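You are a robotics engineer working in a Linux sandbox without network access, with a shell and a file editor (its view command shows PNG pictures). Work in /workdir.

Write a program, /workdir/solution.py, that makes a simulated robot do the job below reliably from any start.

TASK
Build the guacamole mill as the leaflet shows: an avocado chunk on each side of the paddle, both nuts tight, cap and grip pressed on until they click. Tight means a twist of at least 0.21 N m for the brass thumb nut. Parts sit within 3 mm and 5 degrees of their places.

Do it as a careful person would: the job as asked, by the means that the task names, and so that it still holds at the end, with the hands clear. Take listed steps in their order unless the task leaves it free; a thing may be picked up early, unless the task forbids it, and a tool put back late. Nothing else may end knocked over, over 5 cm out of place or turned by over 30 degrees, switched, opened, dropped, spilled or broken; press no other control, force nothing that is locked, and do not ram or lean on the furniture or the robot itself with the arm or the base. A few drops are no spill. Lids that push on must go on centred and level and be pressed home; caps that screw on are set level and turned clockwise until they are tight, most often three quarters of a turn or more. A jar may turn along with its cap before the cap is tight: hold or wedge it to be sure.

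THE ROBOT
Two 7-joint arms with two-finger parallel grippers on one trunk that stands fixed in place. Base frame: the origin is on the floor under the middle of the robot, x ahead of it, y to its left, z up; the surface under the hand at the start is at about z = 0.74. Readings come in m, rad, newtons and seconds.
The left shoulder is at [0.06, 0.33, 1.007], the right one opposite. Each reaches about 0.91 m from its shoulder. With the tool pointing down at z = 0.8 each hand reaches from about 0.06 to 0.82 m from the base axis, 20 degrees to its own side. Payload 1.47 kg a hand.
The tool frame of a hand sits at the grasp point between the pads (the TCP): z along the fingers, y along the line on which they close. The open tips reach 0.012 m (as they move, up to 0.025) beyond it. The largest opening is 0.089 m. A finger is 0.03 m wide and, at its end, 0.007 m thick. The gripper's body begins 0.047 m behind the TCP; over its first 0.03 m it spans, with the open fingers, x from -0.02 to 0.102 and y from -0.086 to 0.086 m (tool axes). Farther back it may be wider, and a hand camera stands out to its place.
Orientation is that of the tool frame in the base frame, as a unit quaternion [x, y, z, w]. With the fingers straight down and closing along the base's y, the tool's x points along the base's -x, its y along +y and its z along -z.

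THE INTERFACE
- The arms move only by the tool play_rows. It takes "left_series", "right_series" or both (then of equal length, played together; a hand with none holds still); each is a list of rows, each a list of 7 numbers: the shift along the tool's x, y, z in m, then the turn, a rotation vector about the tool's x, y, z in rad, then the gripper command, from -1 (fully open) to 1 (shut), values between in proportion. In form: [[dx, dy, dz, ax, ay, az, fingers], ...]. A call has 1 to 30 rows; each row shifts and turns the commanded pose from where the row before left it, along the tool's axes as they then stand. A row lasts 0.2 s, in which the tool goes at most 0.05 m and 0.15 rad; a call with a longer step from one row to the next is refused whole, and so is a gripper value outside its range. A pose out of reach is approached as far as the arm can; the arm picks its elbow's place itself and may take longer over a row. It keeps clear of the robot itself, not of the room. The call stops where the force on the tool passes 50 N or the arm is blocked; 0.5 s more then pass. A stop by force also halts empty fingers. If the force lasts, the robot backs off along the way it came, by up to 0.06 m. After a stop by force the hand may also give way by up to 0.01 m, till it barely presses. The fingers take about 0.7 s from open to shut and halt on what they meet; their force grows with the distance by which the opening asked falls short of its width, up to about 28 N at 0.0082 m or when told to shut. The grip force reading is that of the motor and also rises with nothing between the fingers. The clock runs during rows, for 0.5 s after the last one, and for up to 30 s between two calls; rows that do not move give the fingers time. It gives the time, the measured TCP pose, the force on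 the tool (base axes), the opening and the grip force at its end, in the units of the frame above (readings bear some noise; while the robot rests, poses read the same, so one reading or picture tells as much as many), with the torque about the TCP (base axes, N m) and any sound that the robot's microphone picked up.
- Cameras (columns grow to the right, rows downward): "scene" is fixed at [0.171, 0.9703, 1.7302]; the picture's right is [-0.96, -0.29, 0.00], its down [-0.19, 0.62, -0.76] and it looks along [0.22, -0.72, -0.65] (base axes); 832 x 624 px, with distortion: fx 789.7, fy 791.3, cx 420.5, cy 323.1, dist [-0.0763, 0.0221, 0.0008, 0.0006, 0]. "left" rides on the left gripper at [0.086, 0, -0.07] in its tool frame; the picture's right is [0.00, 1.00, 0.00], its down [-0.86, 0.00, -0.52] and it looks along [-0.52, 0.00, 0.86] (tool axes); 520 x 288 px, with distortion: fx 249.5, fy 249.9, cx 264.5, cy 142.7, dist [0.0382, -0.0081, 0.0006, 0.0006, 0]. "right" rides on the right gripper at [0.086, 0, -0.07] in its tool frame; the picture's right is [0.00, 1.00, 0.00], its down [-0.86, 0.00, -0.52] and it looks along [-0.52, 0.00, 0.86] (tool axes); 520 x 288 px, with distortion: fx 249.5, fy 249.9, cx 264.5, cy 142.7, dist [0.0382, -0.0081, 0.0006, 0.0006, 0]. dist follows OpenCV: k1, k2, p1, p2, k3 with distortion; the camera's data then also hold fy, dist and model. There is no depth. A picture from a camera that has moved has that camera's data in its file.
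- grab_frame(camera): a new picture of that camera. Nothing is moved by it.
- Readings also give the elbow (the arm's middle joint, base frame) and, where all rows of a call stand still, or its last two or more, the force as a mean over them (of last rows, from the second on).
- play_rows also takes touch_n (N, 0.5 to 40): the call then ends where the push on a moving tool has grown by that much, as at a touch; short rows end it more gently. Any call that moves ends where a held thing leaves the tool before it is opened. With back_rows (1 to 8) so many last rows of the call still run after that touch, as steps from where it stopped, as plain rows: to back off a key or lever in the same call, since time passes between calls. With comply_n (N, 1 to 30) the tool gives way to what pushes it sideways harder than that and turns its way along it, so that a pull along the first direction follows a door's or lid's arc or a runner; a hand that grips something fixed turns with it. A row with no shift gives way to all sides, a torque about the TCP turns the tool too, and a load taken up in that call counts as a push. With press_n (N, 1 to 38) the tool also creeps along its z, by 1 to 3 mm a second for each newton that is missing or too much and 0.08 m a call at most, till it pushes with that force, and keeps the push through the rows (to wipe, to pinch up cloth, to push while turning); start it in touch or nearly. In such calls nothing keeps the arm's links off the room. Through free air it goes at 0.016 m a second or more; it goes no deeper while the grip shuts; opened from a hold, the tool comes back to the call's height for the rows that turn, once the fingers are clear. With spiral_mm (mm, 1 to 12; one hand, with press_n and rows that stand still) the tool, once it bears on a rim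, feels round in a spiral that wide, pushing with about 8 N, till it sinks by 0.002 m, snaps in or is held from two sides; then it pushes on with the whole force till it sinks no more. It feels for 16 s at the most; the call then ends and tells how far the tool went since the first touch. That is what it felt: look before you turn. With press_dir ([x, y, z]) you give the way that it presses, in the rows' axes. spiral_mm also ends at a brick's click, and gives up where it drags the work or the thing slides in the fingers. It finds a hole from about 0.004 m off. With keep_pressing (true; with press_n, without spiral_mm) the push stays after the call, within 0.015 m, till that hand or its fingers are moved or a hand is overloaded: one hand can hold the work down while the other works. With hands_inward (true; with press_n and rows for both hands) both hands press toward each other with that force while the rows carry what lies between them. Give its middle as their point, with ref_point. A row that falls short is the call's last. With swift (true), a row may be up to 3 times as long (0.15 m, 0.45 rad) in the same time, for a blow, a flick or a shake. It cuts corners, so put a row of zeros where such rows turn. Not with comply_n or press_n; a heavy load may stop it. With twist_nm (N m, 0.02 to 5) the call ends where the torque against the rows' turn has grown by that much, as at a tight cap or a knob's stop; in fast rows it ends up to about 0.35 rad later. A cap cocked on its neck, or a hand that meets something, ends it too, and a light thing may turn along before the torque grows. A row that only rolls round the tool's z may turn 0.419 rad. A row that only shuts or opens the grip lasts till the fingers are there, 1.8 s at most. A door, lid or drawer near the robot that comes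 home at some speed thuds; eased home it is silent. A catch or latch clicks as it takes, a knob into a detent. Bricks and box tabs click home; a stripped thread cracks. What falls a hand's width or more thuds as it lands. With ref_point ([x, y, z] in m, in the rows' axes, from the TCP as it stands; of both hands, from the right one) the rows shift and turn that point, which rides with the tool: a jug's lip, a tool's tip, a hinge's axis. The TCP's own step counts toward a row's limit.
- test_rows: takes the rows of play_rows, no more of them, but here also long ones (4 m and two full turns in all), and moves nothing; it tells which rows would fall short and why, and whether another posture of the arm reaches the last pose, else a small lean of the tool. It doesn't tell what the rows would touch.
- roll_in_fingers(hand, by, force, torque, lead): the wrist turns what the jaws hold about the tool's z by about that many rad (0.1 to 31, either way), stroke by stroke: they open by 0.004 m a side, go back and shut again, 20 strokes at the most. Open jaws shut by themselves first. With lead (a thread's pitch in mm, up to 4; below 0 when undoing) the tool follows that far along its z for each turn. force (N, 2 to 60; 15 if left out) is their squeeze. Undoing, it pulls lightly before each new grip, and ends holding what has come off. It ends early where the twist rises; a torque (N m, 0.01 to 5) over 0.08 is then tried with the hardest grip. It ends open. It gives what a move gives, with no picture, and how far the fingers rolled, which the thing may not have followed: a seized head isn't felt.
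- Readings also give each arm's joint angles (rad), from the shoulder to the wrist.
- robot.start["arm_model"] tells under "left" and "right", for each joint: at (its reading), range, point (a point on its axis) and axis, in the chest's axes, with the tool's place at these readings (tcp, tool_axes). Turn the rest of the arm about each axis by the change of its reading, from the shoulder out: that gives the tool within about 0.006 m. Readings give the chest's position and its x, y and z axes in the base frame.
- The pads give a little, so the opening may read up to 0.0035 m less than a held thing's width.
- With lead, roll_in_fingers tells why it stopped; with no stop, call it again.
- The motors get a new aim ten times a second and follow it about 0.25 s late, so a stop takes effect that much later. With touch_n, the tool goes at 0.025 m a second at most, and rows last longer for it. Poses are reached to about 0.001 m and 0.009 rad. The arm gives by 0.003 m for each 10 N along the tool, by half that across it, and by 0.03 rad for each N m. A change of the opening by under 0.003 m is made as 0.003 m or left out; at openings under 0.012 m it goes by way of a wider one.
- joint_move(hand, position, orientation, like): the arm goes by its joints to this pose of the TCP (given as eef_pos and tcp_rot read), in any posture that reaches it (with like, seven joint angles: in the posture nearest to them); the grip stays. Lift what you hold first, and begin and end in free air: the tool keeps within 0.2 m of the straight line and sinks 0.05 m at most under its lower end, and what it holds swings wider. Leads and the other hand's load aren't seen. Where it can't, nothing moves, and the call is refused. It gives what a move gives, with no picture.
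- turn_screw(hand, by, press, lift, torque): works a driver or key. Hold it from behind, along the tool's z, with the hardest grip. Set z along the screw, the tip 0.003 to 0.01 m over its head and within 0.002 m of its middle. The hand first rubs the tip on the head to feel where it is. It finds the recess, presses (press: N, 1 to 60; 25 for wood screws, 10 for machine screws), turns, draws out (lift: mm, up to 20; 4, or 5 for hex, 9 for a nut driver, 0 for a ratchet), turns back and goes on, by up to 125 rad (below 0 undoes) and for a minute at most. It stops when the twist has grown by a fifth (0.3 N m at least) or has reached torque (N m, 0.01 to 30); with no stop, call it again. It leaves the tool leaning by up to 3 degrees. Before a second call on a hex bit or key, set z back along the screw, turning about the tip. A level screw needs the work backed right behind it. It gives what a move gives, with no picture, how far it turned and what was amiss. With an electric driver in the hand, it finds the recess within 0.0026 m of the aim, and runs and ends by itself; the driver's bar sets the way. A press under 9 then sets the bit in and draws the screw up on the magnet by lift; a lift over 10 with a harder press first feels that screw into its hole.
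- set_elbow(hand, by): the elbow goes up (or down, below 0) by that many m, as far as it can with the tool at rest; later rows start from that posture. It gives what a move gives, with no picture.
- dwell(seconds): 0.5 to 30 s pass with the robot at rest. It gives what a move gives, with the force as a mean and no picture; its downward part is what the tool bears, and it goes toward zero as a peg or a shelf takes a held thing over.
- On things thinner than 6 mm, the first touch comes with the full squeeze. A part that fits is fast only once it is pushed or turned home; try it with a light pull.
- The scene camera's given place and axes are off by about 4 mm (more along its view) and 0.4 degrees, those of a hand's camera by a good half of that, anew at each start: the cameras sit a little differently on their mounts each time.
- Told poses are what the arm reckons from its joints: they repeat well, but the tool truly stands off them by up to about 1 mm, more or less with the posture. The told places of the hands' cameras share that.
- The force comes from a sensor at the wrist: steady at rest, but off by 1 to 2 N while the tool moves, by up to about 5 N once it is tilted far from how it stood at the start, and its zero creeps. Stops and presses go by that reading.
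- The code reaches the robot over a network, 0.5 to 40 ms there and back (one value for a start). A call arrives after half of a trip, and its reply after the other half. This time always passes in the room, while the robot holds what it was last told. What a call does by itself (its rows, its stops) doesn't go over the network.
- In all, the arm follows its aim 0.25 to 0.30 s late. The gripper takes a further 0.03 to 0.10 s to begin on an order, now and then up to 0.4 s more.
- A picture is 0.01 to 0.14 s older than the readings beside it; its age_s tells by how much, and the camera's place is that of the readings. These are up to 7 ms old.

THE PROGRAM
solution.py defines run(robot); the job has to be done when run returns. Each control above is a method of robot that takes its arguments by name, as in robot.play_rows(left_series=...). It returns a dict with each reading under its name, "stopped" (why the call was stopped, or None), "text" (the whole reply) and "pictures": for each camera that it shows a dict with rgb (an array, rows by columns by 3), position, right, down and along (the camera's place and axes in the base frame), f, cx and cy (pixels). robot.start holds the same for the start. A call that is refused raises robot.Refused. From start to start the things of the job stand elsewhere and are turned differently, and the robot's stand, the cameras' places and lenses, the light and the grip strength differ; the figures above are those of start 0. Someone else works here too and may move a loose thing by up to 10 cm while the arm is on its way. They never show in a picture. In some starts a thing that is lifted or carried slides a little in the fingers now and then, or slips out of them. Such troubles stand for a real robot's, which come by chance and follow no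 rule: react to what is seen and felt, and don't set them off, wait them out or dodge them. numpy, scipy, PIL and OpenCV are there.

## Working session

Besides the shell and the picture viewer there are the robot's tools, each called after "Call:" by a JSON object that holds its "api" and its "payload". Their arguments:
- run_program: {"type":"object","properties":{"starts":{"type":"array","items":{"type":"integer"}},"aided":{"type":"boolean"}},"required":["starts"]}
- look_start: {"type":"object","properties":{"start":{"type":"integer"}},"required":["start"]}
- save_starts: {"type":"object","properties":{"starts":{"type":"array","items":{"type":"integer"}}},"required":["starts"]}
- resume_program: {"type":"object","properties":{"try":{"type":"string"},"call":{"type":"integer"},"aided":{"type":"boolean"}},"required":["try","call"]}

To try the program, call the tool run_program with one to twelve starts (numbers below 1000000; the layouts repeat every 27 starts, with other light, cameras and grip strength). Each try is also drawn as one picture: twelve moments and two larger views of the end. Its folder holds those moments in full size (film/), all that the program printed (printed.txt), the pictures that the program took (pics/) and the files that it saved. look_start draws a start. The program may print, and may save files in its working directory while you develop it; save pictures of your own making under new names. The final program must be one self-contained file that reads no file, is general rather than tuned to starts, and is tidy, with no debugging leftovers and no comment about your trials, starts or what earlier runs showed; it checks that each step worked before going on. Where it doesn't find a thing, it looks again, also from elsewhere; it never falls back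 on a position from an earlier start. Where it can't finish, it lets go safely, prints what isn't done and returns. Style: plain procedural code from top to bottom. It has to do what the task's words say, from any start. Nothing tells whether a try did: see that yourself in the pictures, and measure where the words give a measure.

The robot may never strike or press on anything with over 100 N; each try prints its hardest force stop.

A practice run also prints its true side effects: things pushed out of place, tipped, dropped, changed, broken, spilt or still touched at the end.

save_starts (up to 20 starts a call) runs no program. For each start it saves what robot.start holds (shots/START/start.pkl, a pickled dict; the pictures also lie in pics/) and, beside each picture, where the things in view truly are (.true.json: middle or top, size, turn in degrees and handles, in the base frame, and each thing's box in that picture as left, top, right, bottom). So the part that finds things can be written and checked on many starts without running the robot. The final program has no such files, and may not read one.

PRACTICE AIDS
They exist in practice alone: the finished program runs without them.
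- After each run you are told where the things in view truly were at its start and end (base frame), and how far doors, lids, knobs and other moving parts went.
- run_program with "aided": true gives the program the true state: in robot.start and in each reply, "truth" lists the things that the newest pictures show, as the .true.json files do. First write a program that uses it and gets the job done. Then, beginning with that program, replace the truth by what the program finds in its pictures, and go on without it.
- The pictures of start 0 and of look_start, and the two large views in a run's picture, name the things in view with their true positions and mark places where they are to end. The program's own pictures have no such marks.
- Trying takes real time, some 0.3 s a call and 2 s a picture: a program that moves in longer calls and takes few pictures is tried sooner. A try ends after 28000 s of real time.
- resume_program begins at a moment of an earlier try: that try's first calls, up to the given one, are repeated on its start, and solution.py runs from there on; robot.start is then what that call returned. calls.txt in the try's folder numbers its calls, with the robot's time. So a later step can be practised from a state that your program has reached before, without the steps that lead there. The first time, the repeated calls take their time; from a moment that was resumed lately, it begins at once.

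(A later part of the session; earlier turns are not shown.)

```bash
cd /workdir; cat dev/66_seats.py dev/75_job.py; cat /tmp/wh.py
```

```text
# ---------------------------------------------------------------- the places in the mill

RODS_AT = [(0, -92), (0, 92)]
# For each kind, in the leaflet's order: the part that shows where it goes, its spots on that part, its height there,
# and the heights above its place at which it may catch on the way down, each with the play that it has (all in mm).
PLACES = {
    'long spacer': ('base', RODS_AT, 22, {177: 0.8}),
    'bowl': ('base', [(0, 0)], 22, {5: 1.2}),
    'deck': ('base', [(0, 0)], 97, {102: 0.8}),
    'hopper': ('deck', [(0, 0)], -6, {18: 1.2}),
    'sieve': ('hopper', [(0, 0)], 3.5, {15: 1.2}),
    'paddle': ('sieve', [(0, 0)], 3.5, {16: 0.8}),
    'chunk': ('paddle', [(28, 0), (-28, 0)], 0, {}),
    'short spacer': ('deck', RODS_AT, 12, {90: 0.8}),
    'bridge': ('paddle', [(0, 0)], 71, {57: 2, 47: 1.2, 35.5: 0.7, 31: 0.8}),
    'nut': ('bridge', RODS_AT, 14, {16: 0.8}),
    'crank': ('paddle', [(0, 0)], 106, {22: 0.9, 12: 0.7}),
    'cap': ('crank', [(0, 0)], 12, {10: 0.8}),
    'grip': ('crank', [(0, -62)], 12, {20: 0.8}),
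}
ON_RODS = ('long spacer', 'deck', 'short spacer', 'bridge')
# For parts that fit only when rightly turned: how far from their middle a turn takes up their play.
LEVERS = {'deck': ROD_Y, 'bridge': ROD_Y, 'crank': 0.016}
PECKS = 45
# From how far over their places some parts may be let go, where the hand has no room lower down (mm).
DROPS = {'long spacer': (0, 20, 40, 60), 'short spacer': (0, 20, 40, 60), 'chunk': (2, 5, 9, 16, 20, 25, 30)}
# A chunk that has swung in the fingers may be let go a little tilted (rad).
TILTS = {'chunk': (0, -0.09, 0.09)}
# The heights over their places under which parts have found their way in, to be let go, turned or pressed (mm).
LOW_ENOUGH = {'bowl': 2.2, 'chunk': 8, 'nut': 11, 'cap': 4, 'grip': 6}
THREAD, TIGHT = 1.25 * MM, 0.3
# The crank hangs a little on the shaft's key, and turns on it by so much to either side (rad).
CRANK_SAG, CRANK_PLAY = 0.06, 0.05
SOFT_SQUEEZES = MM * np.array([2, 2.6, 3.2])
HOVER, SQUEEZE_OPENING = 0.06, 0.058
# The room that the mill takes up as it grows.
MILL = np.vstack([slab(150, 230, 0, 109, spacing=12), lathe((64, 109), (64, 157)), slab(30, 220, 109, 199, spacing=12)])


def places(kind):
    """The poses of a kind of part in the finished mill."""
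    guide, spots, z, _ = PLACES[kind]
    pose = placed(guide)[0]['pose']
    pointer = placed({'chunk': 'paddle', 'crank': 'paddle', 'nut': 'bridge'}.get(kind, 'deck')) or placed('base')
    level = turn(Z * wrap(heading_of(pointer[0]['pose']), np.pi))
    axes = pose[:3, :3] if guide == 'crank' else level
    if kind == 'chunk':
        pose = shifted(pose, (placed('deck')[0]['pose'] - pose)[:3, 3] * [0.5, 0.5, 0])
    return [frame(pose[:3, 3] + axes @ [x * MM, y * MM, z * MM], axes if kind == 'grip' else level @ turn(Z * np.pi * (x < 0)))
            for x, y in spots]


def free_seats(kind, but=None):
    """Where a part may be let go: at a place that no other has taken, or, where it can slide home, some way above it."""
    seats = []
    for index, pose in enumerate(places(kind)):
        if not any(part['place'] == index and part is not but for part in placed(kind)):
            for short in np.multiply(DROPS.get(kind, [0]), MM):
                catches = {height * MM - short: room * MM for height, room in PLACES[kind][3].items()}
                rise = max([0.016 if kind == 'nut' else 0.04 - short, *catches]) + 0.018
                seats += [{'place': index, 'pose': shifted(pose, Z * short) @ frame(axes=turn(Y * tilt)), 'short': short,
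                           'tilt': tilt, 'catches': catches, 'rise': rise, 'cost': short * (5 if catches else 300) + 35 * abs(tilt)}
                          for tilt in TILTS.get(kind, [0])]
    return seats


def serving_hands():
    """The hands that reach over the middle of the mill."""
    over = frame(apply(placed('base')[0]['pose'], Z * 0.26), pointing_down(0))
    return [hand for hand in HANDS if postures(hand, [over])[1][0]] or HANDS


def pick_cost(hand, kind, pose, points):
    """What it would cost to take a part with a pose in a grip that brings it to its place, or stands a nut or the cap up."""
    lying = lean_of(pose) > 45
    standing_up = {'nut': across(9.5, 29, 3, (45, -45)), 'cap': ROUGH_GRIPS['cap'][:2]}
    grips = standing_up[kind] if lying and kind in standing_up else GRIPS[kind][:6]
    turns = symmetries(kind, flips=True)[::2 if KINDS[kind]['turns'] > 2 and not lying else 1]
    tools = [pose @ one @ grip['pose'] for grip in grips for one in turns]
    tools, width = [tool for tool in tools if tool[2, 2] < -0.45], GRIPS[kind][0]['width']
    return judge(hand, tools, [width + 0.012, width], points, HOVER).min() if tools else np.inf


def spare_seats(part):
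    """Free spots on the bench where a part may be set down, upright or else on its side, and be taken again with ease."""
    kind, found = part['kind'], []
    others = np.vstack([obstacles(part), apply(placed('base')[0]['pose'], MILL)])
    taken = cKDTree(np.vstack([others[others[:, 2] > BOARD_TOP + 2 * MM], body_of(part)])[:, :2])
    spots = apply(STATE['bench'], np.stack(np.meshgrid(np.arange(-0.21, 0.24, 0.01), np.arange(-0.5, 0.51, 0.01), [0]), -1))
    spots = spots.reshape(-1, 3)
    hands = serving_hands()
    reach = np.min([np.linalg.norm(spots[:, :2] - SHOULDERS[hand], axis=1) for hand in hands], 0)
    spots = spots[(reach > 0.26) & (reach < 0.66) & (taken.query(spots[:, :2])[0] > 0.03)]
    for lean in (0,) if lean_of(part['pose']) < 70 else (90,) if lean_of(part['pose']) > 135 else (0, 90):
        for heading in np.arange(4 if lean else max(1, 4 // KINDS[kind]['turns'])) * np.pi / 2:
            shape = resting(kind, np.zeros(3), heading, lean, 0)
            plan = np.unique(np.round(apply(shape, KINDS[kind]['body'])[:, :2] / 0.008), axis=0) * 0.008
            points = spots[:, None] + np.c_[plan, np.zeros(len(plan))]
            room, beyond = taken.query(points[..., :2], distance_upper_bound=0.1)[0].min(1), off_board(points)
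            costs = np.linalg.norm(spots - middle_of(part), axis=1) + 6 * np.exp(-room / 0.03)
            to_edges = apply(inverse(STATE['bench']), points)[..., :2].min(1) - [TABLE_EDGE + 0.025, WALL + 0.06]
            costs[(room < 0.016) | (beyond.max(1) > -0.006) & (beyond.min(1) < 0.015) | (to_edges.min(1) < 0)] = np.inf
            for _ in range(6):
                spot, cost = spots[costs.argmin()], costs.min()
                costs[np.linalg.norm(spots - spot, axis=1) < 0.06] = np.inf
                pose = shifted(shape, [*spot[:2], ground(spot)])
                hand = min(hands, key=lambda hand: np.linalg.norm(spot[:2] - SHOULDERS[hand]))
                cost += pick_cost(hand, kind, pose, others) + lean / (8 if kind in ('nut', 'cap') else 30) if np.isfinite(cost) else 0
                found += [(cost, pose)] if np.isfinite(cost) else []
    return [{'pose': shifted(pose, Z * short), 'short': short, 'catches': {}, 'rise': HOVER, 'cost': cost + 100 * short}
            for cost, pose in sorted(found, key=lambda pair: pair[0])[:16]
            for short in ((0, 0.005, 0.009, 0.012) if kind in ('nut', 'cap', 'bridge') else (0,))]


def plan_aside(part, *without):
    return plan_pick(part, GRIPS[part['kind']] + ROUGH_GRIPS.get(part['kind'], []), spare_seats(part), *without)


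def first_to_move(part, plan_for):
    """The loose neighbour of a part without which there would be a plan for it, or None."""
    near = cKDTree(body_of(part))
    gaps = [(near.query(body_of(other))[0].min(), other) for other in loose() if other is not part]
    for gap, other in sorted(gaps, key=lambda pair: pair[0])[:3]:
        if gap < 0.07 and plan_for(other) and plan_aside(other):
            return other
    return None


def movable(part):
    """A part, if it can be set aside; else the neighbour that has to go before it, or None."""
    return part if plan_aside(part) else first_to_move(part, lambda other: plan_aside(part, other))


def in_the_way(part):
    """Which part to set aside, if there is no way to bring a part straight to its place: a neighbour or the part itself."""
    seats = free_seats(part['kind'])
    return first_to_move(part, lambda other: plan_pick(part, GRIPS[part['kind']], seats, other)) or movable(part)


def under_deck():
    """A loose part to set aside, lest one should be out of reach under the deck's edge, or None."""
    deck = cKDTree(apply(places('deck')[0], DECK)[:, :2])
    under = [part for part in loose() if part['kind'] != 'deck' and deck.query(body_of(part)[:, :2])[0].min() < 0.042]
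    return next(filter(None, map(movable, under)), None)


# ---------------------------------------------------------------- the steps

def put_in(kind, choice):
    """Brings a loose part of a kind to its place, or first makes that possible."""
    part, views = find(kind, choice)
    plan = plan_pick(part, GRIPS[kind], free_seats(kind))
    if plan is None:
        return set_aside(in_the_way(part) or part)
    log('plan', plan['hand'], round(plan['cost'], 2), plan['opening'], 'tool lean %.0f' % (180 - lean_of(plan['stand'] @ plan['grip']['pose'])))
    guide = PLACES[kind][0]
    if placed(guide)[0].get('seen by') != plan['hand']:
        inspect(plan['hand'], [guide])
    take(part, plan, views)
    install(carry_to(free_seats(kind)))


def install(seat):
    STATE['heard'] = ''
    lower_into(seat)
    fasten(seat)
    let_go(seat)


def put_right(part):
    """Takes hold of a part in the mill again: a nut, the crank or the cap to work it there, another to set it down better."""
    kind = part['kind']
    seats = [seat for seat in free_seats(kind, part) if seat['place'] == part['place']]
    plan = plan_pick(part, GRIPS[kind], seats)
    part['mended'] = part.get('mended', 0) + 1
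    if plan is None:
        raise Setback(f'there is no way to take hold of the {kind} again')
    if kind in ('nut', 'crank', 'cap'):
        seize(part, plan)
        STATE['heard'], STATE['held']['seat'] = '', seats[0]
        fasten(seats[0])
        let_go(seats[0])
    else:
        take(part, plan)
        install(carry_to(seats))


def is_astray(part):
    """Whether a part that nothing guides into its place sits too far off it."""
    place = places(part['kind'])[part['place']]
    turned = abs(wrap(heading_of(part['pose']) - heading_of(place), np.pi)) * (KINDS[part['kind']]['turns'] < 3)
    off = np.linalg.norm(part['pose'][:2, 3] - place[:2, 3])
    log('off', part['kind'], round(off, 4), round(np.degrees(turned), 1))
    most_off, most_turned = {'bowl': (2.8, 9), 'paddle': (9, 3), 'chunk': (4, 8), 'crank': (9, 2.5)}.get(part['kind'], (15, 90))
    return off > most_off * MM or turned > np.radians(most_turned)


def lies_elsewhere(part):
    """Looks over the bench for a part that does not show in its place."""
    kind, count = part['kind'], len(loose(part['kind']))
    forget(part)
    search(kind)
    if sum(other['score'] > SURE for other in loose(kind)) > count:
        return True
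    STATE['parts'] = [other for other in STATE['parts'] if other['placed'] or other['score'] > SURE] + [part]
    return False


def review(part):
    """Looks at a part that was let go in the mill, and does what it still needs."""
    kind = part['kind']
    inspect(part['hand'], [kind])
    if part['score'] < SEEN and not (part['felt'] or part.get('fast')):
        inspect(part['hand'], [kind], heading=np.pi / 2)
        if part['score'] < SEEN and lies_elsewhere(part):
            return
    if kind == 'grip' and not part.get('fast'):
        squeeze_grip(part)
    elif kind in ('nut', 'cap') and not part.get('fast') or is_astray(part) and part.get('mended', 0) < 2:
        put_right(part)
    else:
        part['home'] = True


def advance(kind, choice):
    """Does the next thing that the step for a kind of part needs."""
    waiting = [part for part in placed(kind) if not part['home']]
    if waiting:
        review(waiting[0])
    elif kind == 'deck' and (part := under_deck()):
        set_aside(part)
    else:
        put_in(kind, choice)


def look_for_fallen(part, spot):
    """Finds a part again that left the fingers at a spot: under that spot, or else anywhere on the bench."""
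    STATE.update(held=None, plan=None)
    forget(part)
    attempt(search_round, part['kind'], np.array([*spot[:2], BOARD_TOP + 0.04]))
    if is_missing(part['kind']):
        search(part['kind'])


def recover():
    """After a setback: returns what a hand still holds, gives up what it has lost, and doubts the mill's place."""
    held, plan = STATE['held'], STATE['plan']
    if plan:
        plan['grip']['cost'] += 1
        STATE['failed'][plan['kind'], plan['hand']] += 1
    for part in STATE['parts']:
        part.pop('seen by', None)
    if held and is_held():
        put_back()
    elif held:
        seat = held['seat']
        off = held_pose()[:3, 3] - seat['pose'][:3, 3]
        if 'place' in seat and np.linalg.norm(off[:2]) < 5 * MM and off[2] < max([0.012, *seat['catches']]):
            let_go(seat)
        else:
            look_for_fallen(held['part'], held_pose()[:3, 3])
    STATE.update(held=None, plan=None)


def undone():
    """The kinds of parts that are not yet all home, in the leaflet's order."""
    if 'pop' in STATE['heard']:
        STATE['heard'] = ''
        for part in placed('cap'):
            part.update(fast=False, home=False)
    return [kind for kind in PLACES if sum(part['home'] for part in placed(kind)) < KINDS[kind]['count']]


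def attempt(action, *arguments):
    """Does something; returns whether it went without a setback."""
    try:
        action(*arguments)
        return True
    except (Setback, ValueError, cv2.error) as setback:
        print(f'Setback: {setback}.')
        log('SETBACK', setback, '' if isinstance(setback, Setback) else _tb.format_exc())
        peek('right')
        peek('left')
        return False


def run(robot):
    get_ready(robot)
    tries, setbacks = collections.Counter(), collections.Counter()
    ready = attempt(take_stock)
    while ready and undone():
        kind = undone()[0]
        tries[kind] += 1
        STATE['least gap'] = (1.5 if tries[kind] < 8 and setbacks[kind] < 3 else 0.6) * MM
        if tries[kind] > 20 or setbacks[kind] > 6:
            break
        log(checkpoint(kind))
        if STATE['held'] or not attempt(advance, kind, setbacks[kind]):
            setbacks[kind] += 1
            attempt(recover)
    if STATE['held']:
        attempt(recover)
    for hand in HANDS if ready else ():
        attempt(travel, hand, PARKED[hand])
    print(f"Not done: {', '.join(undone())}." if undone() else 'The mill is built.')
exec(open('/tmp/d2.py').read())
def wh(run,n,kind,hands=('right','left'),G=None):
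  ckq(run,n)
  part=loose(kind)[0]; pts=obstacles(); print(run,'bench',STATE['bench'][:3,3],'part',middle_of(part),'axis',part['pose'][:3,2],'off board',off_board(middle_of(part)),[(p['kind'],middle_of(p).round(3)) for p in loose() if p is not part])
  S=spare_seats(part); print([(tuple(s['pose'][:2,3].round(2).tolist()),round(lean_of(s['pose'])),round(float(s['cost']),1)) for s in S if not s['short']])
  for hand in hands:
   for g in G or GRIPS[kind]+ROUGH_GRIPS[kind]:
    tools=[part['pose']@one@g['pose'] for one in symmetries(kind,True)]; tools=[t for t in tools if t[2,2]<-0.45]
    if not tools: continue
    c=judge(hand,tools,[g['width']+0.006,g['width']],pts,HOVER)
    print(hand,round(g['cost'],1),len(tools),round(c.min(),1),'seat',best_seat(hand,kind,g,S,obstacles(part))[0] if np.isfinite(c.min()) else '',end=' ')
    best=sorted(tools,key=lambda t:abs(t[2,1]))[:1]; why(hand,best,[g['width']+0.006,g['width']],pts,HOVER)
```

```bash
cd /workdir; sed -n 1,330p dev/70_steps.py
```

```text
# ---------------------------------------------------------------- taking a part

def sharpest_rest(kind, spot, views):
    """Of all the ways in which a small part may rest at a spot, the one whose outline follows the edges most closely."""
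    poses = [resting(kind, spot, heading, lean, level) for lean, level in KINDS[kind]['rests']
             for heading in np.arange(12 if lean else 1) * np.pi / 6]
    poses = [settle(kind, pose, views, 4, (6, 3, 2))[0] for pose in poses if can_rest(kind, pose)]
    return max([settle(kind, pose, views, 2, (3, 2))[0] for pose in poses], key=lambda pose: sharpness(kind, pose, views))


def seen_at(kind, spot, views):
    """The loose part of a kind that some new pictures show at rest at a spot, or None."""
    notice(views, afresh=kind)
    log('close look', kind, [(round(p['score'], 2), middle_of(p), round(lean_of(p['pose']))) for p in loose(kind)])
    seen = [part for part in loose(kind) if part['score'] > SURE and np.linalg.norm(middle_of(part) - spot) < 0.025]
    part = max(seen, key=lambda part: part['score'], default=None)
    if part and kind == 'cap':
        part['pose'] = sharpest_rest(kind, middle_of(part), views)
    return part


def lies_otherwise(part, other):
    """Whether two sightings of a part differ by more than the pictures can mistake."""
    apart = np.degrees(np.arccos(min(abs(part['pose'][:3, 2] @ other['pose'][:3, 2]), 1)))
    return apart > (22 if size_of(part['kind']) < 0.04 else 5) or abs(middle_of(part)[2] - middle_of(other)[2]) > 7 * MM


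def rather_askew(kind, spot, views, part):
    """In place of the part seen at rest at a spot, if any: one that leans or lies on something, if that shows much better."""
    to_beat = sharpness(kind, part['pose'], views) + 0.15 if part else 0
    log('to beat', round(to_beat, 2))
    if to_beat < PLAIN:
        forget(part)
        found = [other for other in askew_sightings(kind, views, spot, 0.04)
                 if not part or sharpness(kind, other['pose'], views) > to_beat and lies_otherwise(part, other)]
        part = max(found, key=lambda other: other['score'], default=part)
        log('askew', [(round(p['score'], 2), round(sharpness(kind, p['pose'], views), 2), middle_of(p), round(lean_of(p['pose']))) for p in found])
        take_in([part] if part else [])
    return part if any(part is other for other in loose(kind)) else None


def brightness(view, pose, points):
    return sample(view['image'].mean(2), project(view, apply(pose, points))[None])


def hole_is_misplaced(kind, pose, view):
    """Whether a picture shows the hole of a lying cap or grip at the other end than was thought."""
    facing = unit(view['eye'][:3, 3] - apply(pose, KINDS[kind]['middle'])) @ pose[:3, 2]
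    radius, contrast = {'cap': (0.0045, 0.55), 'grip': (0.0075, 0.78)}[kind]
    face = np.vstack([circle(share * radius, KINDS[kind]['height'] * (facing > 0)) for share in (0.2, 0.45, 0.75, 1)])
    dark, bright = np.percentile(brightness(view, pose, face), [10, 75])
    log('hole', kind, 'facing', round(facing, 2), round(dark / bright, 2), round(bright))
    return abs(facing) > 0.3 and (dark < contrast * bright) == (facing > 0)


def right_way_round(part, views):
    """The pose of a part that looks much the same another way round, by what tells the two apart from one end."""
    kind, pose = part['kind'], part['pose']
    view = max(views, key=lambda view: abs(view['eye'][:3, 2] @ pose[:3, 2])) if kind != 'nut' else views[-1]
    end_for_end = pose @ frame(Z * KINDS[kind]['height'], turn(X * np.pi))
    if kind == 'crank':
        pose = max(pose, pose @ frame(-Y * 0.062, turn(Z * np.pi)), key=lambda pose: brightness(view, pose, PIN_TOP).mean())
    elif kind == 'nut' and abs(pose[2, 2]) > 0.99:
        pose = max(pose, end_for_end, key=lambda pose: settle(kind, pose, [view], 4)[1])
    elif kind in ('cap', 'grip') and lean_of(pose) > 20 and hole_is_misplaced(kind, pose, view):
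        pose = end_for_end
    return pose if pose is part['pose'] else settle(kind, pose, views, 3, (5, 3, 2))[0]


def slanting_headings(part):
    """From where to look at a part at a slant: at a nut from its side, at a lying cap or grip from one end."""
    pose = part['pose']
    turns = np.arange(90, 450, 30) if part['kind'] == 'nut' else np.add.outer([0, -15, 15, -30, 30], [0, 180]).ravel()
    small = part['kind'] in ('nut', 'cap', 'grip') and lean_of(pose) > 4
    return np.arctan2(pose[1, 2], pose[0, 2]) + np.radians(turns) if small else None


def close_look(part):
    """Looks from close by at where a loose part was; returns it as it lies now, or None, and the pictures.

    A picture from above does not tell how a small or a doubtful part rests, so these get a slanting one too."""
    kind, spot, size = part['kind'], middle_of(part), size_of(part['kind'])
    views = [view_of(spot, 0.18 + size / 2, AHEAD if size > 0.2 else None)]
    if part.get('askew'):
        forget(part)
    seen = seen_at(kind, spot, views)
    troubled = part.get('askew') or any(STATE['failed'][kind, hand] for hand in HANDS)
    if (troubled or seen['score'] < PLAIN or size < 0.04) if seen else is_missing(kind):
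        spot = middle_of(seen or part)
        views.append(view_of(spot, 0.165 + size / 2, slanting_headings(seen or part), vantages=SLANTING))
        seen = rather_askew(kind, spot, views, seen_at(kind, spot, views))
    if seen:
        seen['pose'] = right_way_round(seen, views)
        log('way round', kind, middle_of(seen), round(lean_of(seen['pose'])), seen['pose'][:3, 2], round(np.degrees(heading_of(seen['pose']))), seen.get('askew'))
    return seen, views


def find(kind, choice=0):
    """Finds a loose part of a kind, a fallen one first, if need be by a search; returns it and some pictures."""
    for shift in (None, (0, 0), (0.06, 0.07), (-0.04, -0.08)):
        if shift:
            search(kind, shift)
        for _ in range(3):
            known = [part for part in loose(kind) if part['score'] > SURE]
            known.sort(key=lambda part: -1 if part.get('askew') else lean_of(part['pose']))
            part, views = close_look(known[choice % len(known)]) if known else (None, [])
            if part:
                return part, views
    raise Setback(f'no {kind} is to be seen')


def hover_over(part, plan, views):
    """Brings the open hand over a part and looks whether it is still there; returns its pose for the grip."""
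    hand, grip, kind = plan['hand'], plan['grip'], part['kind']
    travel(hand, shifted(plan['stand'] @ grip['pose'], Z * HOVER))
    set_opening(hand, plan['opening'])
    if part['placed']:
        return plan['stand']
    view = look(hand)
    guesses = [part['pose']]
    if kind in BATTENS and not part.get('askew'):
        guesses = [shifted(part['pose'], Z * (level - part['pose'][2, 3])) for _, level in KINDS[kind]['rests']]
    pose = max((settle(kind, guess, [view, *views], 2, (6, 3, 2)) for guess in guesses), key=lambda fitted: fitted[1])[0]
    share = fit(kind, pose, [view], (1, 1, 1), (0.3, 0.3, 1), reaches=(4, 3))[1]
    log('hover', kind, round(share, 2), pose[:3, 3] - part['pose'][:3, 3], round(lean_of(pose)))
    if share < 0.3:
        raise Setback(f'the {kind} is no longer where it was')
    spin = swing(plan['stand'][:3, 2], pose[:3, 2] * np.sign(pose[:3, 2] @ plan['stand'][:3, 2]))
    stand = pose @ inverse(part['pose']) @ plan['stand']
    part['pose'] = pose
    return frame(stand[:3, 3], spin @ plan['stand'][:3, :3]) if KINDS[kind]['turns'] > 2 else stand


def held_pose():
    held = STATE['held']
    return shifted(tool_pose(held['hand']) @ held['pose'], Z * held['higher'])


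def tool_for(pose):
    """The tool's pose at which the held part has a pose."""
    return shifted(pose, -Z * STATE['held']['higher']) @ inverse(STATE['held']['pose'])


def check_hold(resting_still=False):
    """Finds in a picture how the held part sits in the fingers, where it may have slid or swung.

    While the part still rests on the bench, this also tells how much higher it is than camera and arm make it out."""
    held = STATE['held']
    view, kind = look(held['hand']), held['part']['kind']
    tool = view['tool']
    pads = apply(tool, Z * (tip_reach(held['width']) - 0.007))
    axes = np.c_[unit(np.cross(tool[:3, 1], Z)), tool[:3, 1], unit(np.cross(np.cross(tool[:3, 1], Z), tool[:3, 1]))]
    roll = 4 if kind in ('bowl', 'hopper') else 0.4
    before = tool @ held['pose']
    if resting_still:
        fits = [fit(kind, before, [view], (0.3, 0.3, 1.3), (roll, 0.5, 0.4), axes, pads, (5, 3, 2))]
    else:
        fits = [fit(kind, shifted(before, -Z * slid * MM), [view], (0.3, 0.2, 1.5 if slid else 0.6), (roll, 1, 0.4), axes, pads, (5, 3, 2))
                for slid in (0, 3, 6, 9)]
        fits.append(fit(kind, before, [view], (1, 0.3, 4), (roll, 5, 0.6), axes, pads, (16, 10, 6, 3, 2)))
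    scores = [sharpness(kind, pose, [view]) - 0.08 * (index > 0) for index, (pose, _) in enumerate(fits)]
    pose, share = fits[np.argmax(scores)]
    log('in hand', round(share, 2), (pose - before)[:3, 3] @ axes, np.degrees(turn_of(pose @ inverse(before)) @ axes).round(1), np.round(scores, 2))
    if kind == 'crank':
        pose = fit('keyhole', pose, [view], (1, 1, 0.01), (0.01, 0.01, 0.01), reaches=(4, 3, 2))[0]
    if resting_still:
        held['higher'] = (before - pose)[2, 3]
    held['pose'] = inverse(tool) @ pose
    return share


def close_softly(hand, width):
    """Closes the fingers on a soft part just so far that they bear on it with a few newtons."""
    for squeeze in SOFT_SQUEEZES:
        set_opening(hand, width + 3 * MM)
        set_opening(hand, width - squeeze)
        stand_still(hand, 2)
        if reading(hand, 'gripper_force') > 1.5:
            return


def seize(part, plan, views=()):
    """Goes down on a part and closes the fingers on it."""
    hand, grip, kind = plan['hand'], plan['grip'], part['kind']
    STATE['plan'] = plan
    stand = hover_over(part, plan, views)
    goal = stand @ grip['pose']
    go(hand, shifted(goal, Z * min(0.045, STATE['aim'][hand][2, 3] - goal[2, 3])), stride=0.01)
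    stopped = move(hand, shifted(goal, Z * 0.02), stride=0.004, touch_n=4) or move(hand, goal, stride=0.003, touch_n=4)
    if stopped and tool_pose(hand)[2, 3] > goal[2, 3] + 2 * MM:
        raise Setback(f'the fingers met something on their way to the {kind}')
    if kind == 'chunk':
        close_softly(hand, grip['width'])
    else:
        set_opening(hand, 0)
    width = float(reading(hand, 'width'))
    if abs(width - grip['width']) > 4.5 * MM or width < 0.7 * MM:
        set_opening(hand, plan['opening'])
        raise Setback(f'the fingers did not close on the {kind} as they should')
    miss = inverse(tool_pose(hand)) @ goal
    in_socket = kind == 'paddle' and lean_of(stand) < 10
    origin = {'pose': stand, 'short': 0, 'catches': {16 * MM: 0.8 * MM} if in_socket else {}, 'rise': HOVER,
              **({'place': part['place']} if part['placed'] else {})}
    STATE['held'] = {'hand': hand, 'part': part, 'width': grip['width'], 'from': origin, 'seat': origin, 'higher': 0.0,
                     'pose': frame(miss[:3, 3] * [1, 0, 1], turn(turn_of(miss) * Y)) @ inverse(grip['pose'])}
    part['placed'] = False


def take(part, plan, views=()):
    """Seizes a part and lifts it."""
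    seize(part, plan, views)
    check_hold(resting_still=True)
    lift(plan['hand'], 0.012, stride=0.004)
    lift(plan['hand'], HOVER - 0.012)


def is_held():
    """Whether the fingers still bear on what they took; for the soft grip on a chunk, a picture may have to tell."""
    hand, kind = STATE['held']['hand'], STATE['held']['part']['kind']
    return reading(hand, 'width') > 0.5 * MM and (reading(hand, 'gripper_force') > 0.6 or kind == 'chunk' and check_hold() > 0.5)


def check_still_held():
    held = STATE['held']
    if not is_held() or reading(held['hand'], 'width') < held['width'] - 6 * MM:
        raise Setback(f"the {held['part']['kind']} has slipped")


# ---------------------------------------------------------------- setting a part down

def carry_to(seats):
    """Carries the held part to over the handiest of some seats; returns the seat with the part's pose in it."""
    held = STATE['held']
    hand, kind = held['hand'], held['part']['kind']
    for _ in range(3):
        grip = {'pose': inverse(held['pose']), 'width': held['width']}
        _, seat, tool = best_seat(hand, kind, grip, seats, obstacles(held['part']))
        if seat is None:
            raise Setback(f'there is no room to set the {kind} down as it is held')
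        goal = tool @ held['pose']
        travel(hand, shifted(tool, Z * seat['rise']))
        held['seat'] = {**seat, 'pose': goal}
        check_still_held()
        if check_hold() < 0.25:
            raise Setback(f'the {kind} does not sit in the fingers as it should')
        if np.linalg.norm(turn_of(grip['pose'] @ held['pose'])) < 0.06:
            return held['seat']
    raise Setback(f'the {kind} keeps shifting in the fingers')


def height_over(seat):
    return held_pose()[2, 3] - seat['pose'][2, 3]


def sink(seat, end, touch):
    """Lowers the held part straight to a height over its seat, slowly where it may catch; returns whether it met something."""
    hand, height, rows = STATE['held']['hand'], height_over(seat), []
    down, goal = -STATE['aim'][hand][2, :3], shifted(STATE['aim'][hand], Z * (end - height))
    while height > end + 1e-4:
        near = any(-4 * MM < height - catch < 6 * MM for catch in [*seat['catches'], 0])
        step = min(1.3 * MM if near else 4 * MM, height - end)
        rows.append([*(down * step).tolist(), 0, 0, 0, STATE['fingers'][hand]])
        height -= step
    stopped = play(hand, rows, touch_n=touch)
    note_aim(hand, goal, stopped)
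    return bool(stopped)


def push_on_part():
    """The force on the held part, beyond what the tool bore with it in free air."""
    return reading(STATE['held']['hand'], 'ft_force') - STATE['held']['weight']


def peck_in(seat, play_room, lever):
    """Taps the held part down at the likeliest spots not yet tried, till it goes in; its seat then lies there.

    With a lever, the distance from the part's middle at which it has to fit, its turn is searched too."""
    hand, pose = STATE['held']['hand'], held_pose()
    start = shifted(STATE['aim'][hand], Z * (tool_pose(hand) - STATE['aim'][hand])[2, 3])
    axes = np.c_[np.cross(unit(start[:3, 1] * [1, 1, 0]), Z), unit(start[:3, 1] * [1, 1, 0]), Z]
    across_hole, turned = np.linspace(-4.5, 4.5, 31) * MM, np.linspace(-1.6, 1.6, 9) * MM if lever else [0]
    spots = np.stack(np.meshgrid(across_hole, across_hole, turned), -1).reshape(-1, 3)
    odds = np.exp(-np.linalg.norm(spots / MM / [1.1, 0.75, 0.45], axis=1))
    for _ in range(PECKS):
        spot = spots[odds.argmax()]
        above = nudged(start, pose[:3, 3], axes, [*spot[:2], 2 * MM, 0, 0, spot[2] / (lever or 1)])
        raised = shifted(STATE['aim'][hand], Z * (above[2, 3] - STATE['aim'][hand][2, 3]))
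        go(hand, raised, above, above, shifted(above, -Z * 5.5 * MM), stride=0.003)
        check_still_held()
        moved = held_pose()[:3, 3] - pose[:3, 3]
        reached = np.r_[moved @ axes[:, :2], turn_of(held_pose() @ inverse(pose))[2] * lever]
        log('peck', spot * 1000, reached * 1000, round(moved[2] * 1000, 1), push_on_part())
        if push_on_part()[2] < 2.5 or moved[2] < -2.7 * MM:
            seat['pose'] = shifted(seat['pose'], (held_pose() - seat['pose'])[:3, 3] * [1, 1, 0])
            return
        for centre, share in ((reached, 0.8), (spot, 0.3)):
            odds *= 1 - share * np.exp(-(np.linalg.norm(spots - centre, axis=1) / play_room) ** 4)
    raise Setback(f"the {STATE['held']['part']['kind']} does not find its way in")


def wiggle_down(depth):
    """Lowers the held part in small circles and rocks it a little, past a ledge or a tight spot."""
    hand, centre = STATE['held']['hand'], held_pose()[:3, 3]
    rounds = [(np.cos(row * np.pi / 4), np.sin(row * np.pi / 4), row / 16) for row in range(16)] + [(0, 0, 1)]
    move(hand, *[nudged(STATE['aim'][hand], centre, np.eye(3), [1.3 * MM * x, 1.3 * MM * y, -depth * share, 0.015 * x, 0.015 * y, 0])
                 for x, y, share in rounds], touch_n=12)


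def slide_down(seat, end, enough):
    """Lowers the held part toward a height over its seat till it is low enough, and works it in where it catches.

    A part that stays stuck just short of that has slid in the fingers. Returns whether it has come to bear on something."""
    kind, lowest, stalls = STATE['held']['part']['kind'], np.inf, 0
    last_catch = min(seat['catches'], default=-np.inf)
    while stalls < (4 if seat['catches'] else 1):
        on_rods = kind in ON_RODS and height_over(seat) < last_catch - 3 * MM
        touched = sink(seat, end, touch=2.5 if kind == 'chunk' else 9 if on_rods else 4)
        height = height_over(seat)
        log('height', round(height, 4), held_pose()[:2, 3] - seat['pose'][:2, 3], touched)
        check_still_held()
        if height < enough or stalls and height < min(enough + 6 * MM, last_catch - 5 * MM):
            return touched or push_on_part()[2] > 2.5
        stalls, lowest = (stalls + 1) * (height > lowest - 1.5 * MM), min(lowest, height)
        catch = min(seat['catches'], key=lambda catch: abs(height - catch), default=np.inf)
        on_ledge = kind in ON_RODS and abs((held_pose() - placed('base')[0]['pose'])[2, 3] - ROD_LEDGE) < 3 * MM
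        if stalls and abs(height - catch) < 3.5 * MM:
            peck_in(seat, seat['catches'][catch], LEVERS.get(kind, 0) * (catch == last_catch))
        elif stalls > 1 and on_ledge:
```

```bash
cd /workdir; sed -n 330,620p dev/70_steps.py; cat dev/62_survey.py
```

```text
        elif stalls > 1 and on_ledge:
            peck_in(seat, 0.7 * MM, LEVERS.get(kind, 0))
        elif stalls and seat['catches']:
            wiggle_down(min(height - end, 0.006))
    raise Setback(f'the {kind} does not go into its place')


def line_up(seat, height):
    """Lowers the held part to a height over its seat in short steps, and takes up what the arm strays from its aim."""
    hand = STATE['held']['hand']
    for rest in (0.004, 0.002, 0):
        go(hand, shifted(seat['pose'], Z * (height + rest)) @ inverse(held_pose()) @ STATE['aim'][hand], stride=0.002)
        log('line', held_pose()[:3, 3] - seat['pose'][:3, 3], np.degrees(turn_of(held_pose() @ inverse(seat['pose']))))


def is_on_rod():
    """Whether something holds the spacer in the fingers from the side."""
    hand, along = STATE['held']['hand'], placed('base')[0]['pose'][:3, 1]
    start = STATE['aim'][hand]
    for way in (2, -2, 3.5, -3.5):
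        if np.linalg.norm(push_on_part()[:2]) > 1.3:
            break
        go(hand, shifted(start, along * way * MM), stride=0.002)
    held_aside = np.linalg.norm(push_on_part()[:2]) > 1.3
    log('rod', push_on_part(), way)
    if STATE['aim'][hand] is not start:
        go(hand, start, stride=0.002)
    return held_aside


def lower_into(seat):
    """Lowers the held part into its seat. The bridge goes onto the paddle's shaft first, and with it to the rods."""
    held = STATE['held']
    hand, kind, top = held['hand'], held['part']['kind'], max([0.002, *seat['catches']])
    go(hand, *[tool_for(shifted(seat['pose'], Z * (top + height))) for height in (0.016, 0.01)], stride=0.004, touch_n=8)
    held['weight'] = reading(hand, 'ft_force')
    if 'place' not in seat:
        slide_down(seat, 0 if seat['short'] else -2.5 * MM, 5 * MM)
        return
    line_up(seat, top + 3 * MM)
    if kind == 'bridge':
        to_rods = (placed('deck')[0]['pose'] - seat['pose'])[:3, 3] * [1, 1, 0]
        slide_down(seat, 0.043, 0.045)
        line_up(seat, 0.037)
        slide_down(seat, 0.0315, 0.033)
        go(hand, shifted(STATE['aim'][hand], to_rods), stride=0.001)
    end = 0 if seat['short'] else 2 * MM if kind == 'grip' else -6 * MM
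    borne = slide_down(seat, end, LOW_ENOUGH.get(kind, 3.5) * MM)
    if end < 0 and not borne or 'spacer' in kind and not is_on_rod():
        raise Setback(f'the {kind} meets nothing where it should go')
    if kind == 'nut' and height_over(seat) < 3 * MM:
        raise Setback('the nut slides down the rod without taking its thread')


def let_go(seat):
    """Opens the fingers a little and draws the hand straight up."""
    held = STATE['held']
    hand, part, pose = held['hand'], held['part'], held_pose()
    felt = is_held() and not seat['short'] and part['kind'] not in ('nut', 'cap', 'grip')
    set_opening(hand, release_opening(held['width']))
    settling = turn([CRANK_SAG * (part['kind'] == 'crank' and 'place' in seat), -seat.get('tilt', 0), 0])
    part['pose'] = frame([*pose[:2, 3], seat['pose'][2, 3] - seat['short']], seat['pose'][:3, :3] @ settling)
    part.update(placed='place' in seat, place=seat.get('place'), score=1.0, hand=hand, felt=felt, home=False)
    STATE.update(held=None, plan=None)
    lift(hand, 0.02, stride=0.005)
    lift(hand, max(seat['rise'] - 0.02, 0.001), stride=0.02)


def set_aside(part):
    """Moves a loose part to a free spot where it is easy to take."""
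    found, views = close_look(part)
    plan = found and plan_aside(found)
    if not plan:
        raise Setback(f"there is no way to move the {part['kind']} aside")
    log('aside', part['kind'], plan['hand'], round(plan['cost'], 2), plan['opening'])
    take(found, plan, views)
    seat = carry_to(plan['seats'])
    lower_into(seat)
    let_go(seat)


def draw_out():
    """Raises the held part out of the seat for which it was meant, with a wiggle where it binds."""
    hand, seat = STATE['held']['hand'], STATE['held']['seat']
    for _ in range(5):
        rest = seat['rise'] - height_over(seat)
        if rest < 2 * MM or not move(hand, shifted(STATE['aim'][hand], Z * rest), stride=0.004, touch_n=6):
            return
        wiggle_down(-0.006)


def put_back():
    """Returns the held part to where it was taken."""
    held = STATE['held']
    hand, seat = held['hand'], held['from']
    draw_out()
    check_hold()
    if np.linalg.norm((held_pose() - seat['pose'])[:2, 3]) > 0.005:
        travel(hand, tool_for(shifted(seat['pose'], Z * HOVER)))
    go(hand, tool_for(shifted(seat['pose'], Z * 0.025)), stride=0.008)
    held['weight'] = reading(hand, 'ft_force')
    attempt(slide_down, seat, -MM, 3.5 * MM)
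    let_go(seat)


# ---------------------------------------------------------------- making parts fast

def clicked():
    return 'snap' in STATE['heard'] or 'click' in STATE['heard']


def roll(hand, turns, pitch):
    """Turns the nut between the fingers; returns whether the twist has risen to that of a tight nut."""
    reply = command('roll_in_fingers', hand=hand, by=float(turns * 2 * np.pi), force=20, torque=TIGHT, lead=pitch / MM)
    STATE['aim'][hand], stopped = tool_pose(hand), reply['stopped'] or ''
    if 'nothing' in stopped:
        raise Setback('the nut is not between the fingers')
    return 'twist' in stopped


def screw_down(seat):
    """Turns the held nut down its thread till it is tight; one that binds early is backed off and started anew."""
    hand, backed_off = STATE['held']['hand'], False
    for _ in range(8):
        turns = height_over(seat) / THREAD
        tight = roll(hand, np.clip(turns + 0.3, 1.5, 4.9), THREAD if turns > 0.5 else 0.01 * THREAD)
        log('screwed', round(height_over(seat), 4))
        peek(hand)
        if tight and (height_over(seat) < 2.5 * MM or backed_off):
            return
        if tight:
            backed_off = True
            roll(hand, -1, -THREAD)
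    raise Setback('the nut does not get tight')


def press_home():
    """Presses the held cap down till it clicks."""
    hand = STATE['held']['hand']
    for force in (13, 20, 30):
        if not clicked():
            stand_still(hand, 3, press_n=force, press_dir=(-tool_pose(hand)[2, :3]).tolist())
    if not clicked():
        raise Setback('the cap does not click')


def straighten(seat):
    """Turns the held crank to and fro through its play, which brings it and the paddle in line with the bridge."""
    hand, pose = STATE['held']['hand'], held_pose()
    heading = wrap(heading_of(placed('bridge')[0]['pose']), np.pi)
    off = heading - heading_of(pose)
    go(hand, *[nudged(STATE['aim'][hand], pose[:3, 3], np.eye(3), [0, 0, 0, 0, 0, off + side * np.copysign(CRANK_PLAY, off)])
               for side in (1, -1, 0)], stride=0.001)
    seat['pose'][:3, :3] = placed('paddle')[0]['pose'][:3, :3] = turn(Z * heading)


def fasten(seat):
    """Screws down the held nut, straightens the held crank or presses on the held cap."""
    part = STATE['held']['part']
    if part['kind'] == 'nut':
        screw_down(seat)
    elif part['kind'] == 'crank':
        straighten(seat)
    elif part['kind'] == 'cap':
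        press_home()
    part['fast'] = part['kind'] == 'nut' or clicked()


def plan_squeeze():
    """The hand and the level tool pose with one finger under the crank's end and the other over the grip."""
    place, points = places('grip')[0], obstacles(*placed('crank'), *placed('grip'))
    ways = [turn(Z * np.radians(heading)) @ place[:3, 0] for heading in (0, -10, 10, -20, 20, -30, 30, -40, 40)]
    goals = [frame(apply(place, [0, aside, 0.014]) - way * (tip_reach(SQUEEZE_OPENING) - 0.007), np.c_[np.cross(up, way), up, way])
             for way in ways for aside in (0.005, 0.008) for up in (Z, -Z)]
    gaps = np.array([min(gap_to(points, goal @ frame(-Z * back), hand_boxes(SQUEEZE_OPENING)) for back in (0, 0.01, 0.02))
                     for goal in goals])
    plans = []
    for rank, hand in enumerate(HANDS):
        costs = judge(hand, [goal @ frame(-Z * 0.05) for goal in goals], [SQUEEZE_OPENING], obstacles(), 0.04)
        costs[(gaps < MM) | ~postures(hand, goals)[1]] = np.inf
        costs += np.arange(len(goals)) / 30 + rank
        plans.append((costs.min(), hand, goals[costs.argmin()]))
    cost, hand, goal = min(plans, key=lambda plan: plan[0])
    if not np.isfinite(cost):
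        raise Setback('no hand gets round the end of the crank')
    return hand, goal


def squeeze_grip(part):
    """Presses the grip onto its pin between two fingers, since the crank would give way to a push from above."""
    hand, goal = plan_squeeze()
    travel(hand, goal @ frame(-Z * 0.05))
    set_opening(hand, SQUEEZE_OPENING)
    go(hand, goal @ frame(-Z * 0.027), stride=0.008)
    go(hand, shifted(STATE['aim'][hand], Z * (goal[2, 3] - tool_pose(hand)[2, 3])))
    STATE['heard'] = ''
    if not move(hand, STATE['aim'][hand] @ frame(Z * 0.027), stride=0.003, touch_n=2.5):
        peek(hand)
        set_opening(hand, 0)
        stand_still(hand, 3)
        peek(hand)
        set_opening(hand, SQUEEZE_OPENING)
    go(hand, STATE['aim'][hand] @ frame(-Z * 0.05), stride=0.005)
    part['fast'], placed('crank')[0]['home'] = clicked(), False
    if not part['fast']:
        raise Setback('the grip does not click')


# ---------------------------------------------------------------- looking at the mill

def uncovered(part, view):
    """A picture with the outlines of the parts that sit over a placed part."""
    later = [*PLACES][['base', *PLACES].index(part['kind']):]
    above = [other for kind in later if kind not in ('paddle', 'sieve') for other in placed(kind)]
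    return {**view, 'hidden': [outline(view, corners(body_of(other)))[3] for other in above]}


def carry_along(part, pose):
    """Gives a placed part a new pose. The plates go with the rods, so all that is built moves with them;
    cap and grip move with the crank."""
    change = pose @ inverse(part['pose'])
    along = ['base', *PLACES] if part['kind'] in ('base', 'deck', 'bridge') else ['cap', 'grip'] * (part['kind'] == 'crank')
    for other in STATE['parts']:
        if other is part or other['placed'] and other['kind'] in along:
            other['pose'] = change @ other['pose']


def measure(part, view):
    """Finds where a placed part sits; returns the share of its outline that shows."""
    spin = 4 if KINDS[part['kind']]['turns'] < 3 else 0.01
    if part['kind'] == 'paddle' and placed('bridge'):
        pose, share = fit('shaft', part['pose'], [view], (2, 2, 0.01), (0.01, 0.01, 0.01), reaches=(5, 3, 2))
    else:
        doubt = [uncovered(part, view)], (3, 3, 0.2), (0.02, 0.02, spin)
        pose, share = fit(part['kind'], part['pose'], *doubt, reaches=(8, 5, 3, 2))
        if share < 0.4 and part['kind'] in ('paddle', 'crank'):
            guesses = [nudged(part['pose'], part['pose'][:3, 3], np.eye(3), np.r_[np.zeros(5), np.radians(angle)])
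                       for angle in range(-176, 180, 8)]
            turned = max((fit(part['kind'], guess, *doubt) for guess in guesses), key=lambda fitted: fitted[1])
            pose, share = turned if turned[1] > share + 0.2 else (pose, share)
    log('measure', part['kind'], round(share, 2), pose[:3, 3], pose[:3, 3] - part['pose'][:3, 3], round(np.degrees(heading_of(pose)), 1))
    if share > SEEN:
        carry_along(part, pose)
        part['seen by'] = view['hand']
    return share


def find_mill_again(plate, view):
    """Searches a picture for the mill's big plate round where it was. A part that was let go last may have stayed behind."""
    fresh = [(part, part['pose']) for part in placed('bowl') + placed('chunk') if not part['home']]
    shifts, doubt, found = np.linspace(-0.105, 0.105, 7), ((20, 20, 0.2), (0.02, 0.02, 8)), [(plate['pose'], 0.45)]
    guesses = [nudged(plate['pose'], plate['pose'][:3, 3], np.eye(3), [x, y, 0, 0, 0, spin])
               for x in shifts for y in shifts for spin in np.radians(np.linspace(-48, 48, 9))]
    rough = [fit(plate['kind'], guess, [view], *doubt, reaches=(16, 6)) for guess in guesses]
    for guess, _ in sorted(rough, key=lambda fitted: -fitted[1])[:30]:
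        carry_along(plate, guess)
        found.append(fit(plate['kind'], guess, [uncovered(plate, view)], *doubt))
    carry_along(plate, max(found, key=lambda fitted: fitted[1])[0])
    log('mill again', round(max(f[1] for f in found), 2), plate['pose'][:3, 3] - found[0][0][:3, 3], round(np.degrees(heading_of(plate['pose'])), 1))
    for part, before in fresh:
        part['pose'] = max(part['pose'], before, key=lambda pose: fit(part['kind'], pose, [view], (3, 3, 1), (1, 1, 3))[1])


def inspect(hand, kinds, heading=0):
    """Looks at the mill from above; measures its plates, the paddle or the crank, and the placed parts of some kinds."""
    plate = (placed('deck') or placed('base'))[0]
    for count in range(3):
        view = view_of(apply((placed('bridge') or [plate])[0]['pose'], Z * 0.02), 0.22, heading + AHEAD, hand)
        plate['score'] = measure(plate, view)
        if plate['score'] > 0.55:
            break
        if count == 2:
            raise Setback('the mill is not to be seen where it was')
        find_mill_again(plate, view_of(apply(plate['pose'], Z * 0.02), 0.36, count * np.pi / 2 + AHEAD, hand))
    kinds = {*kinds, 'bridge', 'crank' if placed('crank') else 'paddle'} - {plate['kind']}
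    for kind in sorted(kinds, key=['base', 'bridge', *PLACES].index):
        for part in placed(kind):
            part['score'] = measure(part, view)


# ---------------------------------------------------------------- looking over the bench

# Places for the camera over the bench, in the axes of the mill's base: hand, x, y and heading.
LOOKOUTS = (('right', -0.13, -0.05, 1.57), ('right', -0.02, -0.2, 1.57), ('right', -0.13, -0.3, -1.57),
            ('right', 0.03, -0.36, -1.57), ('left', -0.13, 0.36, 1.57), ('left', -0.07, 0.2, -1.57))


def overhead(place, heading):
    """The tool's pose with its camera at a place and looking straight down."""
    axes = pointing_down(heading, CAMERA_DIP)
    return frame(place - axes @ CAMERA_MOUNT[:3, 3], axes)


def find_base():
    """Raises the hands, finds the mill's base and returns the pictures taken."""
    pictures = STATE['robot'].start['pictures']
    views = [make_view(hand, pictures[hand], FULL_OPENING, STATE['mount'][hand]) for hand in HANDS]
    for hand in HANDS:
        if STATE['aim'][hand][2, 3] < 1.07:
            lift(hand, 1.08 - STATE['aim'][hand][2, 3], stride=0.025)
    swing_to('left', PARKED['left'], postures('left', [PARKED['left']])[0][0])
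    for place in ([0.5, -0.08, 1.22], [0.45, -0.25, 1.22], [0.45, 0.08, 1.22]):
        goal = overhead(place, np.pi / 2)
        swing_to('right', goal, postures('right', [goal])[0][0])
        views.append(look('right'))
        for part in sort_out(sightings('base', views) + sightings('deck', views), []):
            if part['kind'] == 'base' and part['score'] > 0.5:
                part.update(pose=part['pose'] @ frame(axes=turn(Z * np.pi * (part['pose'][0, 0] < 0))), placed=True)
                STATE['parts'], STATE['bench'] = [part], part['pose']
                return views[2:]
    raise Setback('the base of the mill is not to be seen')


def find_leaflet(views):
    """Finds the leaflet behind the mill, so that the hands keep clear of it."""
    def pose_of(x, y, heading):
        return STATE['bench'] @ frame([x, y, TABLE_TOP - BOARD_TOP], turn(Z * heading))

    best = np.array([0.17, 0.0, 0.0])
    for scale in (4, 2, 2, 1):
        for step in np.diag([0.007, 0.012, 0.03]) * scale:
            best = max((best + k * step for k in range(-2, 3)), key=lambda at: cover('leaflet', pose_of(*at), views))
    pose = fit('leaflet', pose_of(*best), views, (8, 8, 0.1), (0.1, 0.1, 3))[0]
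    STATE['parts'].append({'kind': 'leaflet', 'pose': pose, 'score': 1.0, 'placed': True})


def loose(kind=None):
    held = STATE['held'] and STATE['held']['part']
    return [part for part in STATE['parts'] if not part['placed'] and part is not held and kind in (None, part['kind'])]


def placed(kind):
    return [part for part in STATE['parts'] if part['placed'] and part['kind'] == kind]


def forget(part):
    STATE['parts'] = [other for other in STATE['parts'] if other is not part]


def is_missing(kind):
    return len(placed(kind)) + sum(part['score'] > SURE for part in loose(kind)) < KINDS[kind]['count']


def take_in(found):
    """Keeps the best set of the loose parts and some new sightings."""
    parts = loose()
    others = [part for part in STATE['parts'] if not any(part is one for one in parts)]
    STATE['parts'] = others + sort_out(parts + found, others)


def notice(views, afresh=None):
    """Brings the loose parts up to date with new pictures; looks anew for those in doubt, and for one kind."""
    for view in views:
        view.pop('clear', None)
    for part in loose():
        points = body_of(part)[::5]
        seen = [view for view in views if sample(clear_pixels(view), project(view, points)[None]).mean() > 0.6
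                and unit(view['eye'][:3, 3] - points[0])[2] > 0.5]
        if seen:
            pose, part['score'] = settle(part['kind'], part['pose'], seen, 3, (5, 3, 2))
            part['pose'] = pose if part['score'] > SURE else part['pose']
    take_in([part for kind in KINDS if is_missing(kind) or kind == afresh for part in sightings(kind, views)])


def survey(shift=(0, 0)):
    """Takes pictures of the whole bench from above."""
    views = []
    for hand, x, y, heading in LOOKOUTS:
        goal = overhead(apply(STATE['bench'], [x + shift[0], y + shift[1], 0.39]), heading)
        if postures(hand, [goal])[1][0]:
            travel(hand, goal)
            set_opening(hand, FULL_OPENING)
            views.append(look(hand))
    return views


def search_round(kind, spot):
    """Looks for a kind of part round a spot, from above and from two sides, however it lies and on whatever."""
    views = [view_of(spot, 0.27)] + [view_of(spot, 0.27, AHEAD + side, vantages=SLANTING) for side in (-1.6, 1.6)]
    notice(views, afresh=kind)
    if is_missing(kind):
        take_in(askew_sightings(kind, views, spot, 0.2))
    log('search round', kind, [(round(p['score'], 2), middle_of(p), round(lean_of(p['pose'])), p.get('askew')) for p in loose(kind)])


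def search(kind, shift=(0, 0)):
    """Looks over the whole bench for a kind of part; for one that stays missing, also in any pose and on the mill."""
    views = survey(shift)
    notice(views, afresh=kind)
    if is_missing(kind):
        take_in(askew_sightings(kind, views))
    if is_missing(kind):
        search_round(kind, apply((placed('deck') or placed('base'))[0]['pose'], Z * 0.02))
    log('search', kind, [(round(p['score'], 2), middle_of(p), round(lean_of(p['pose'])), p.get('askew')) for p in loose(kind)])


def take_stock():
    """Finds the base, the leaflet and the parts, and with their help the true mounts of the cameras."""
    views = find_base() + survey()
    find_leaflet(views)
    notice(views)
    marks = [part for part in STATE['parts']
             if part['score'] > 0.6 and lean_of(part['pose']) < 2 and part['kind'] not in ('leaflet', 'crank')]
    for hand in HANDS:
        own = [view for view in views if view['hand'] == hand]
        STATE['mount'][hand] = calibrate(own, marks) if own else STATE['mount'][hand]
    for part in loose() + placed('base'):
        part['pose'] = settle(part['kind'], part['pose'], views, 2, (3, 2))[0]
        length, spots = BATTENS.get(part['kind'], (0, ()))
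        on_board = shifted(part['pose'], Z * (BOARD_TOP - part['pose'][2, 3]))
        STATE['battens'] += [apply(on_board, slab(length, 12, 0, 9, y=y, spacing=3)) for y in spots]
```

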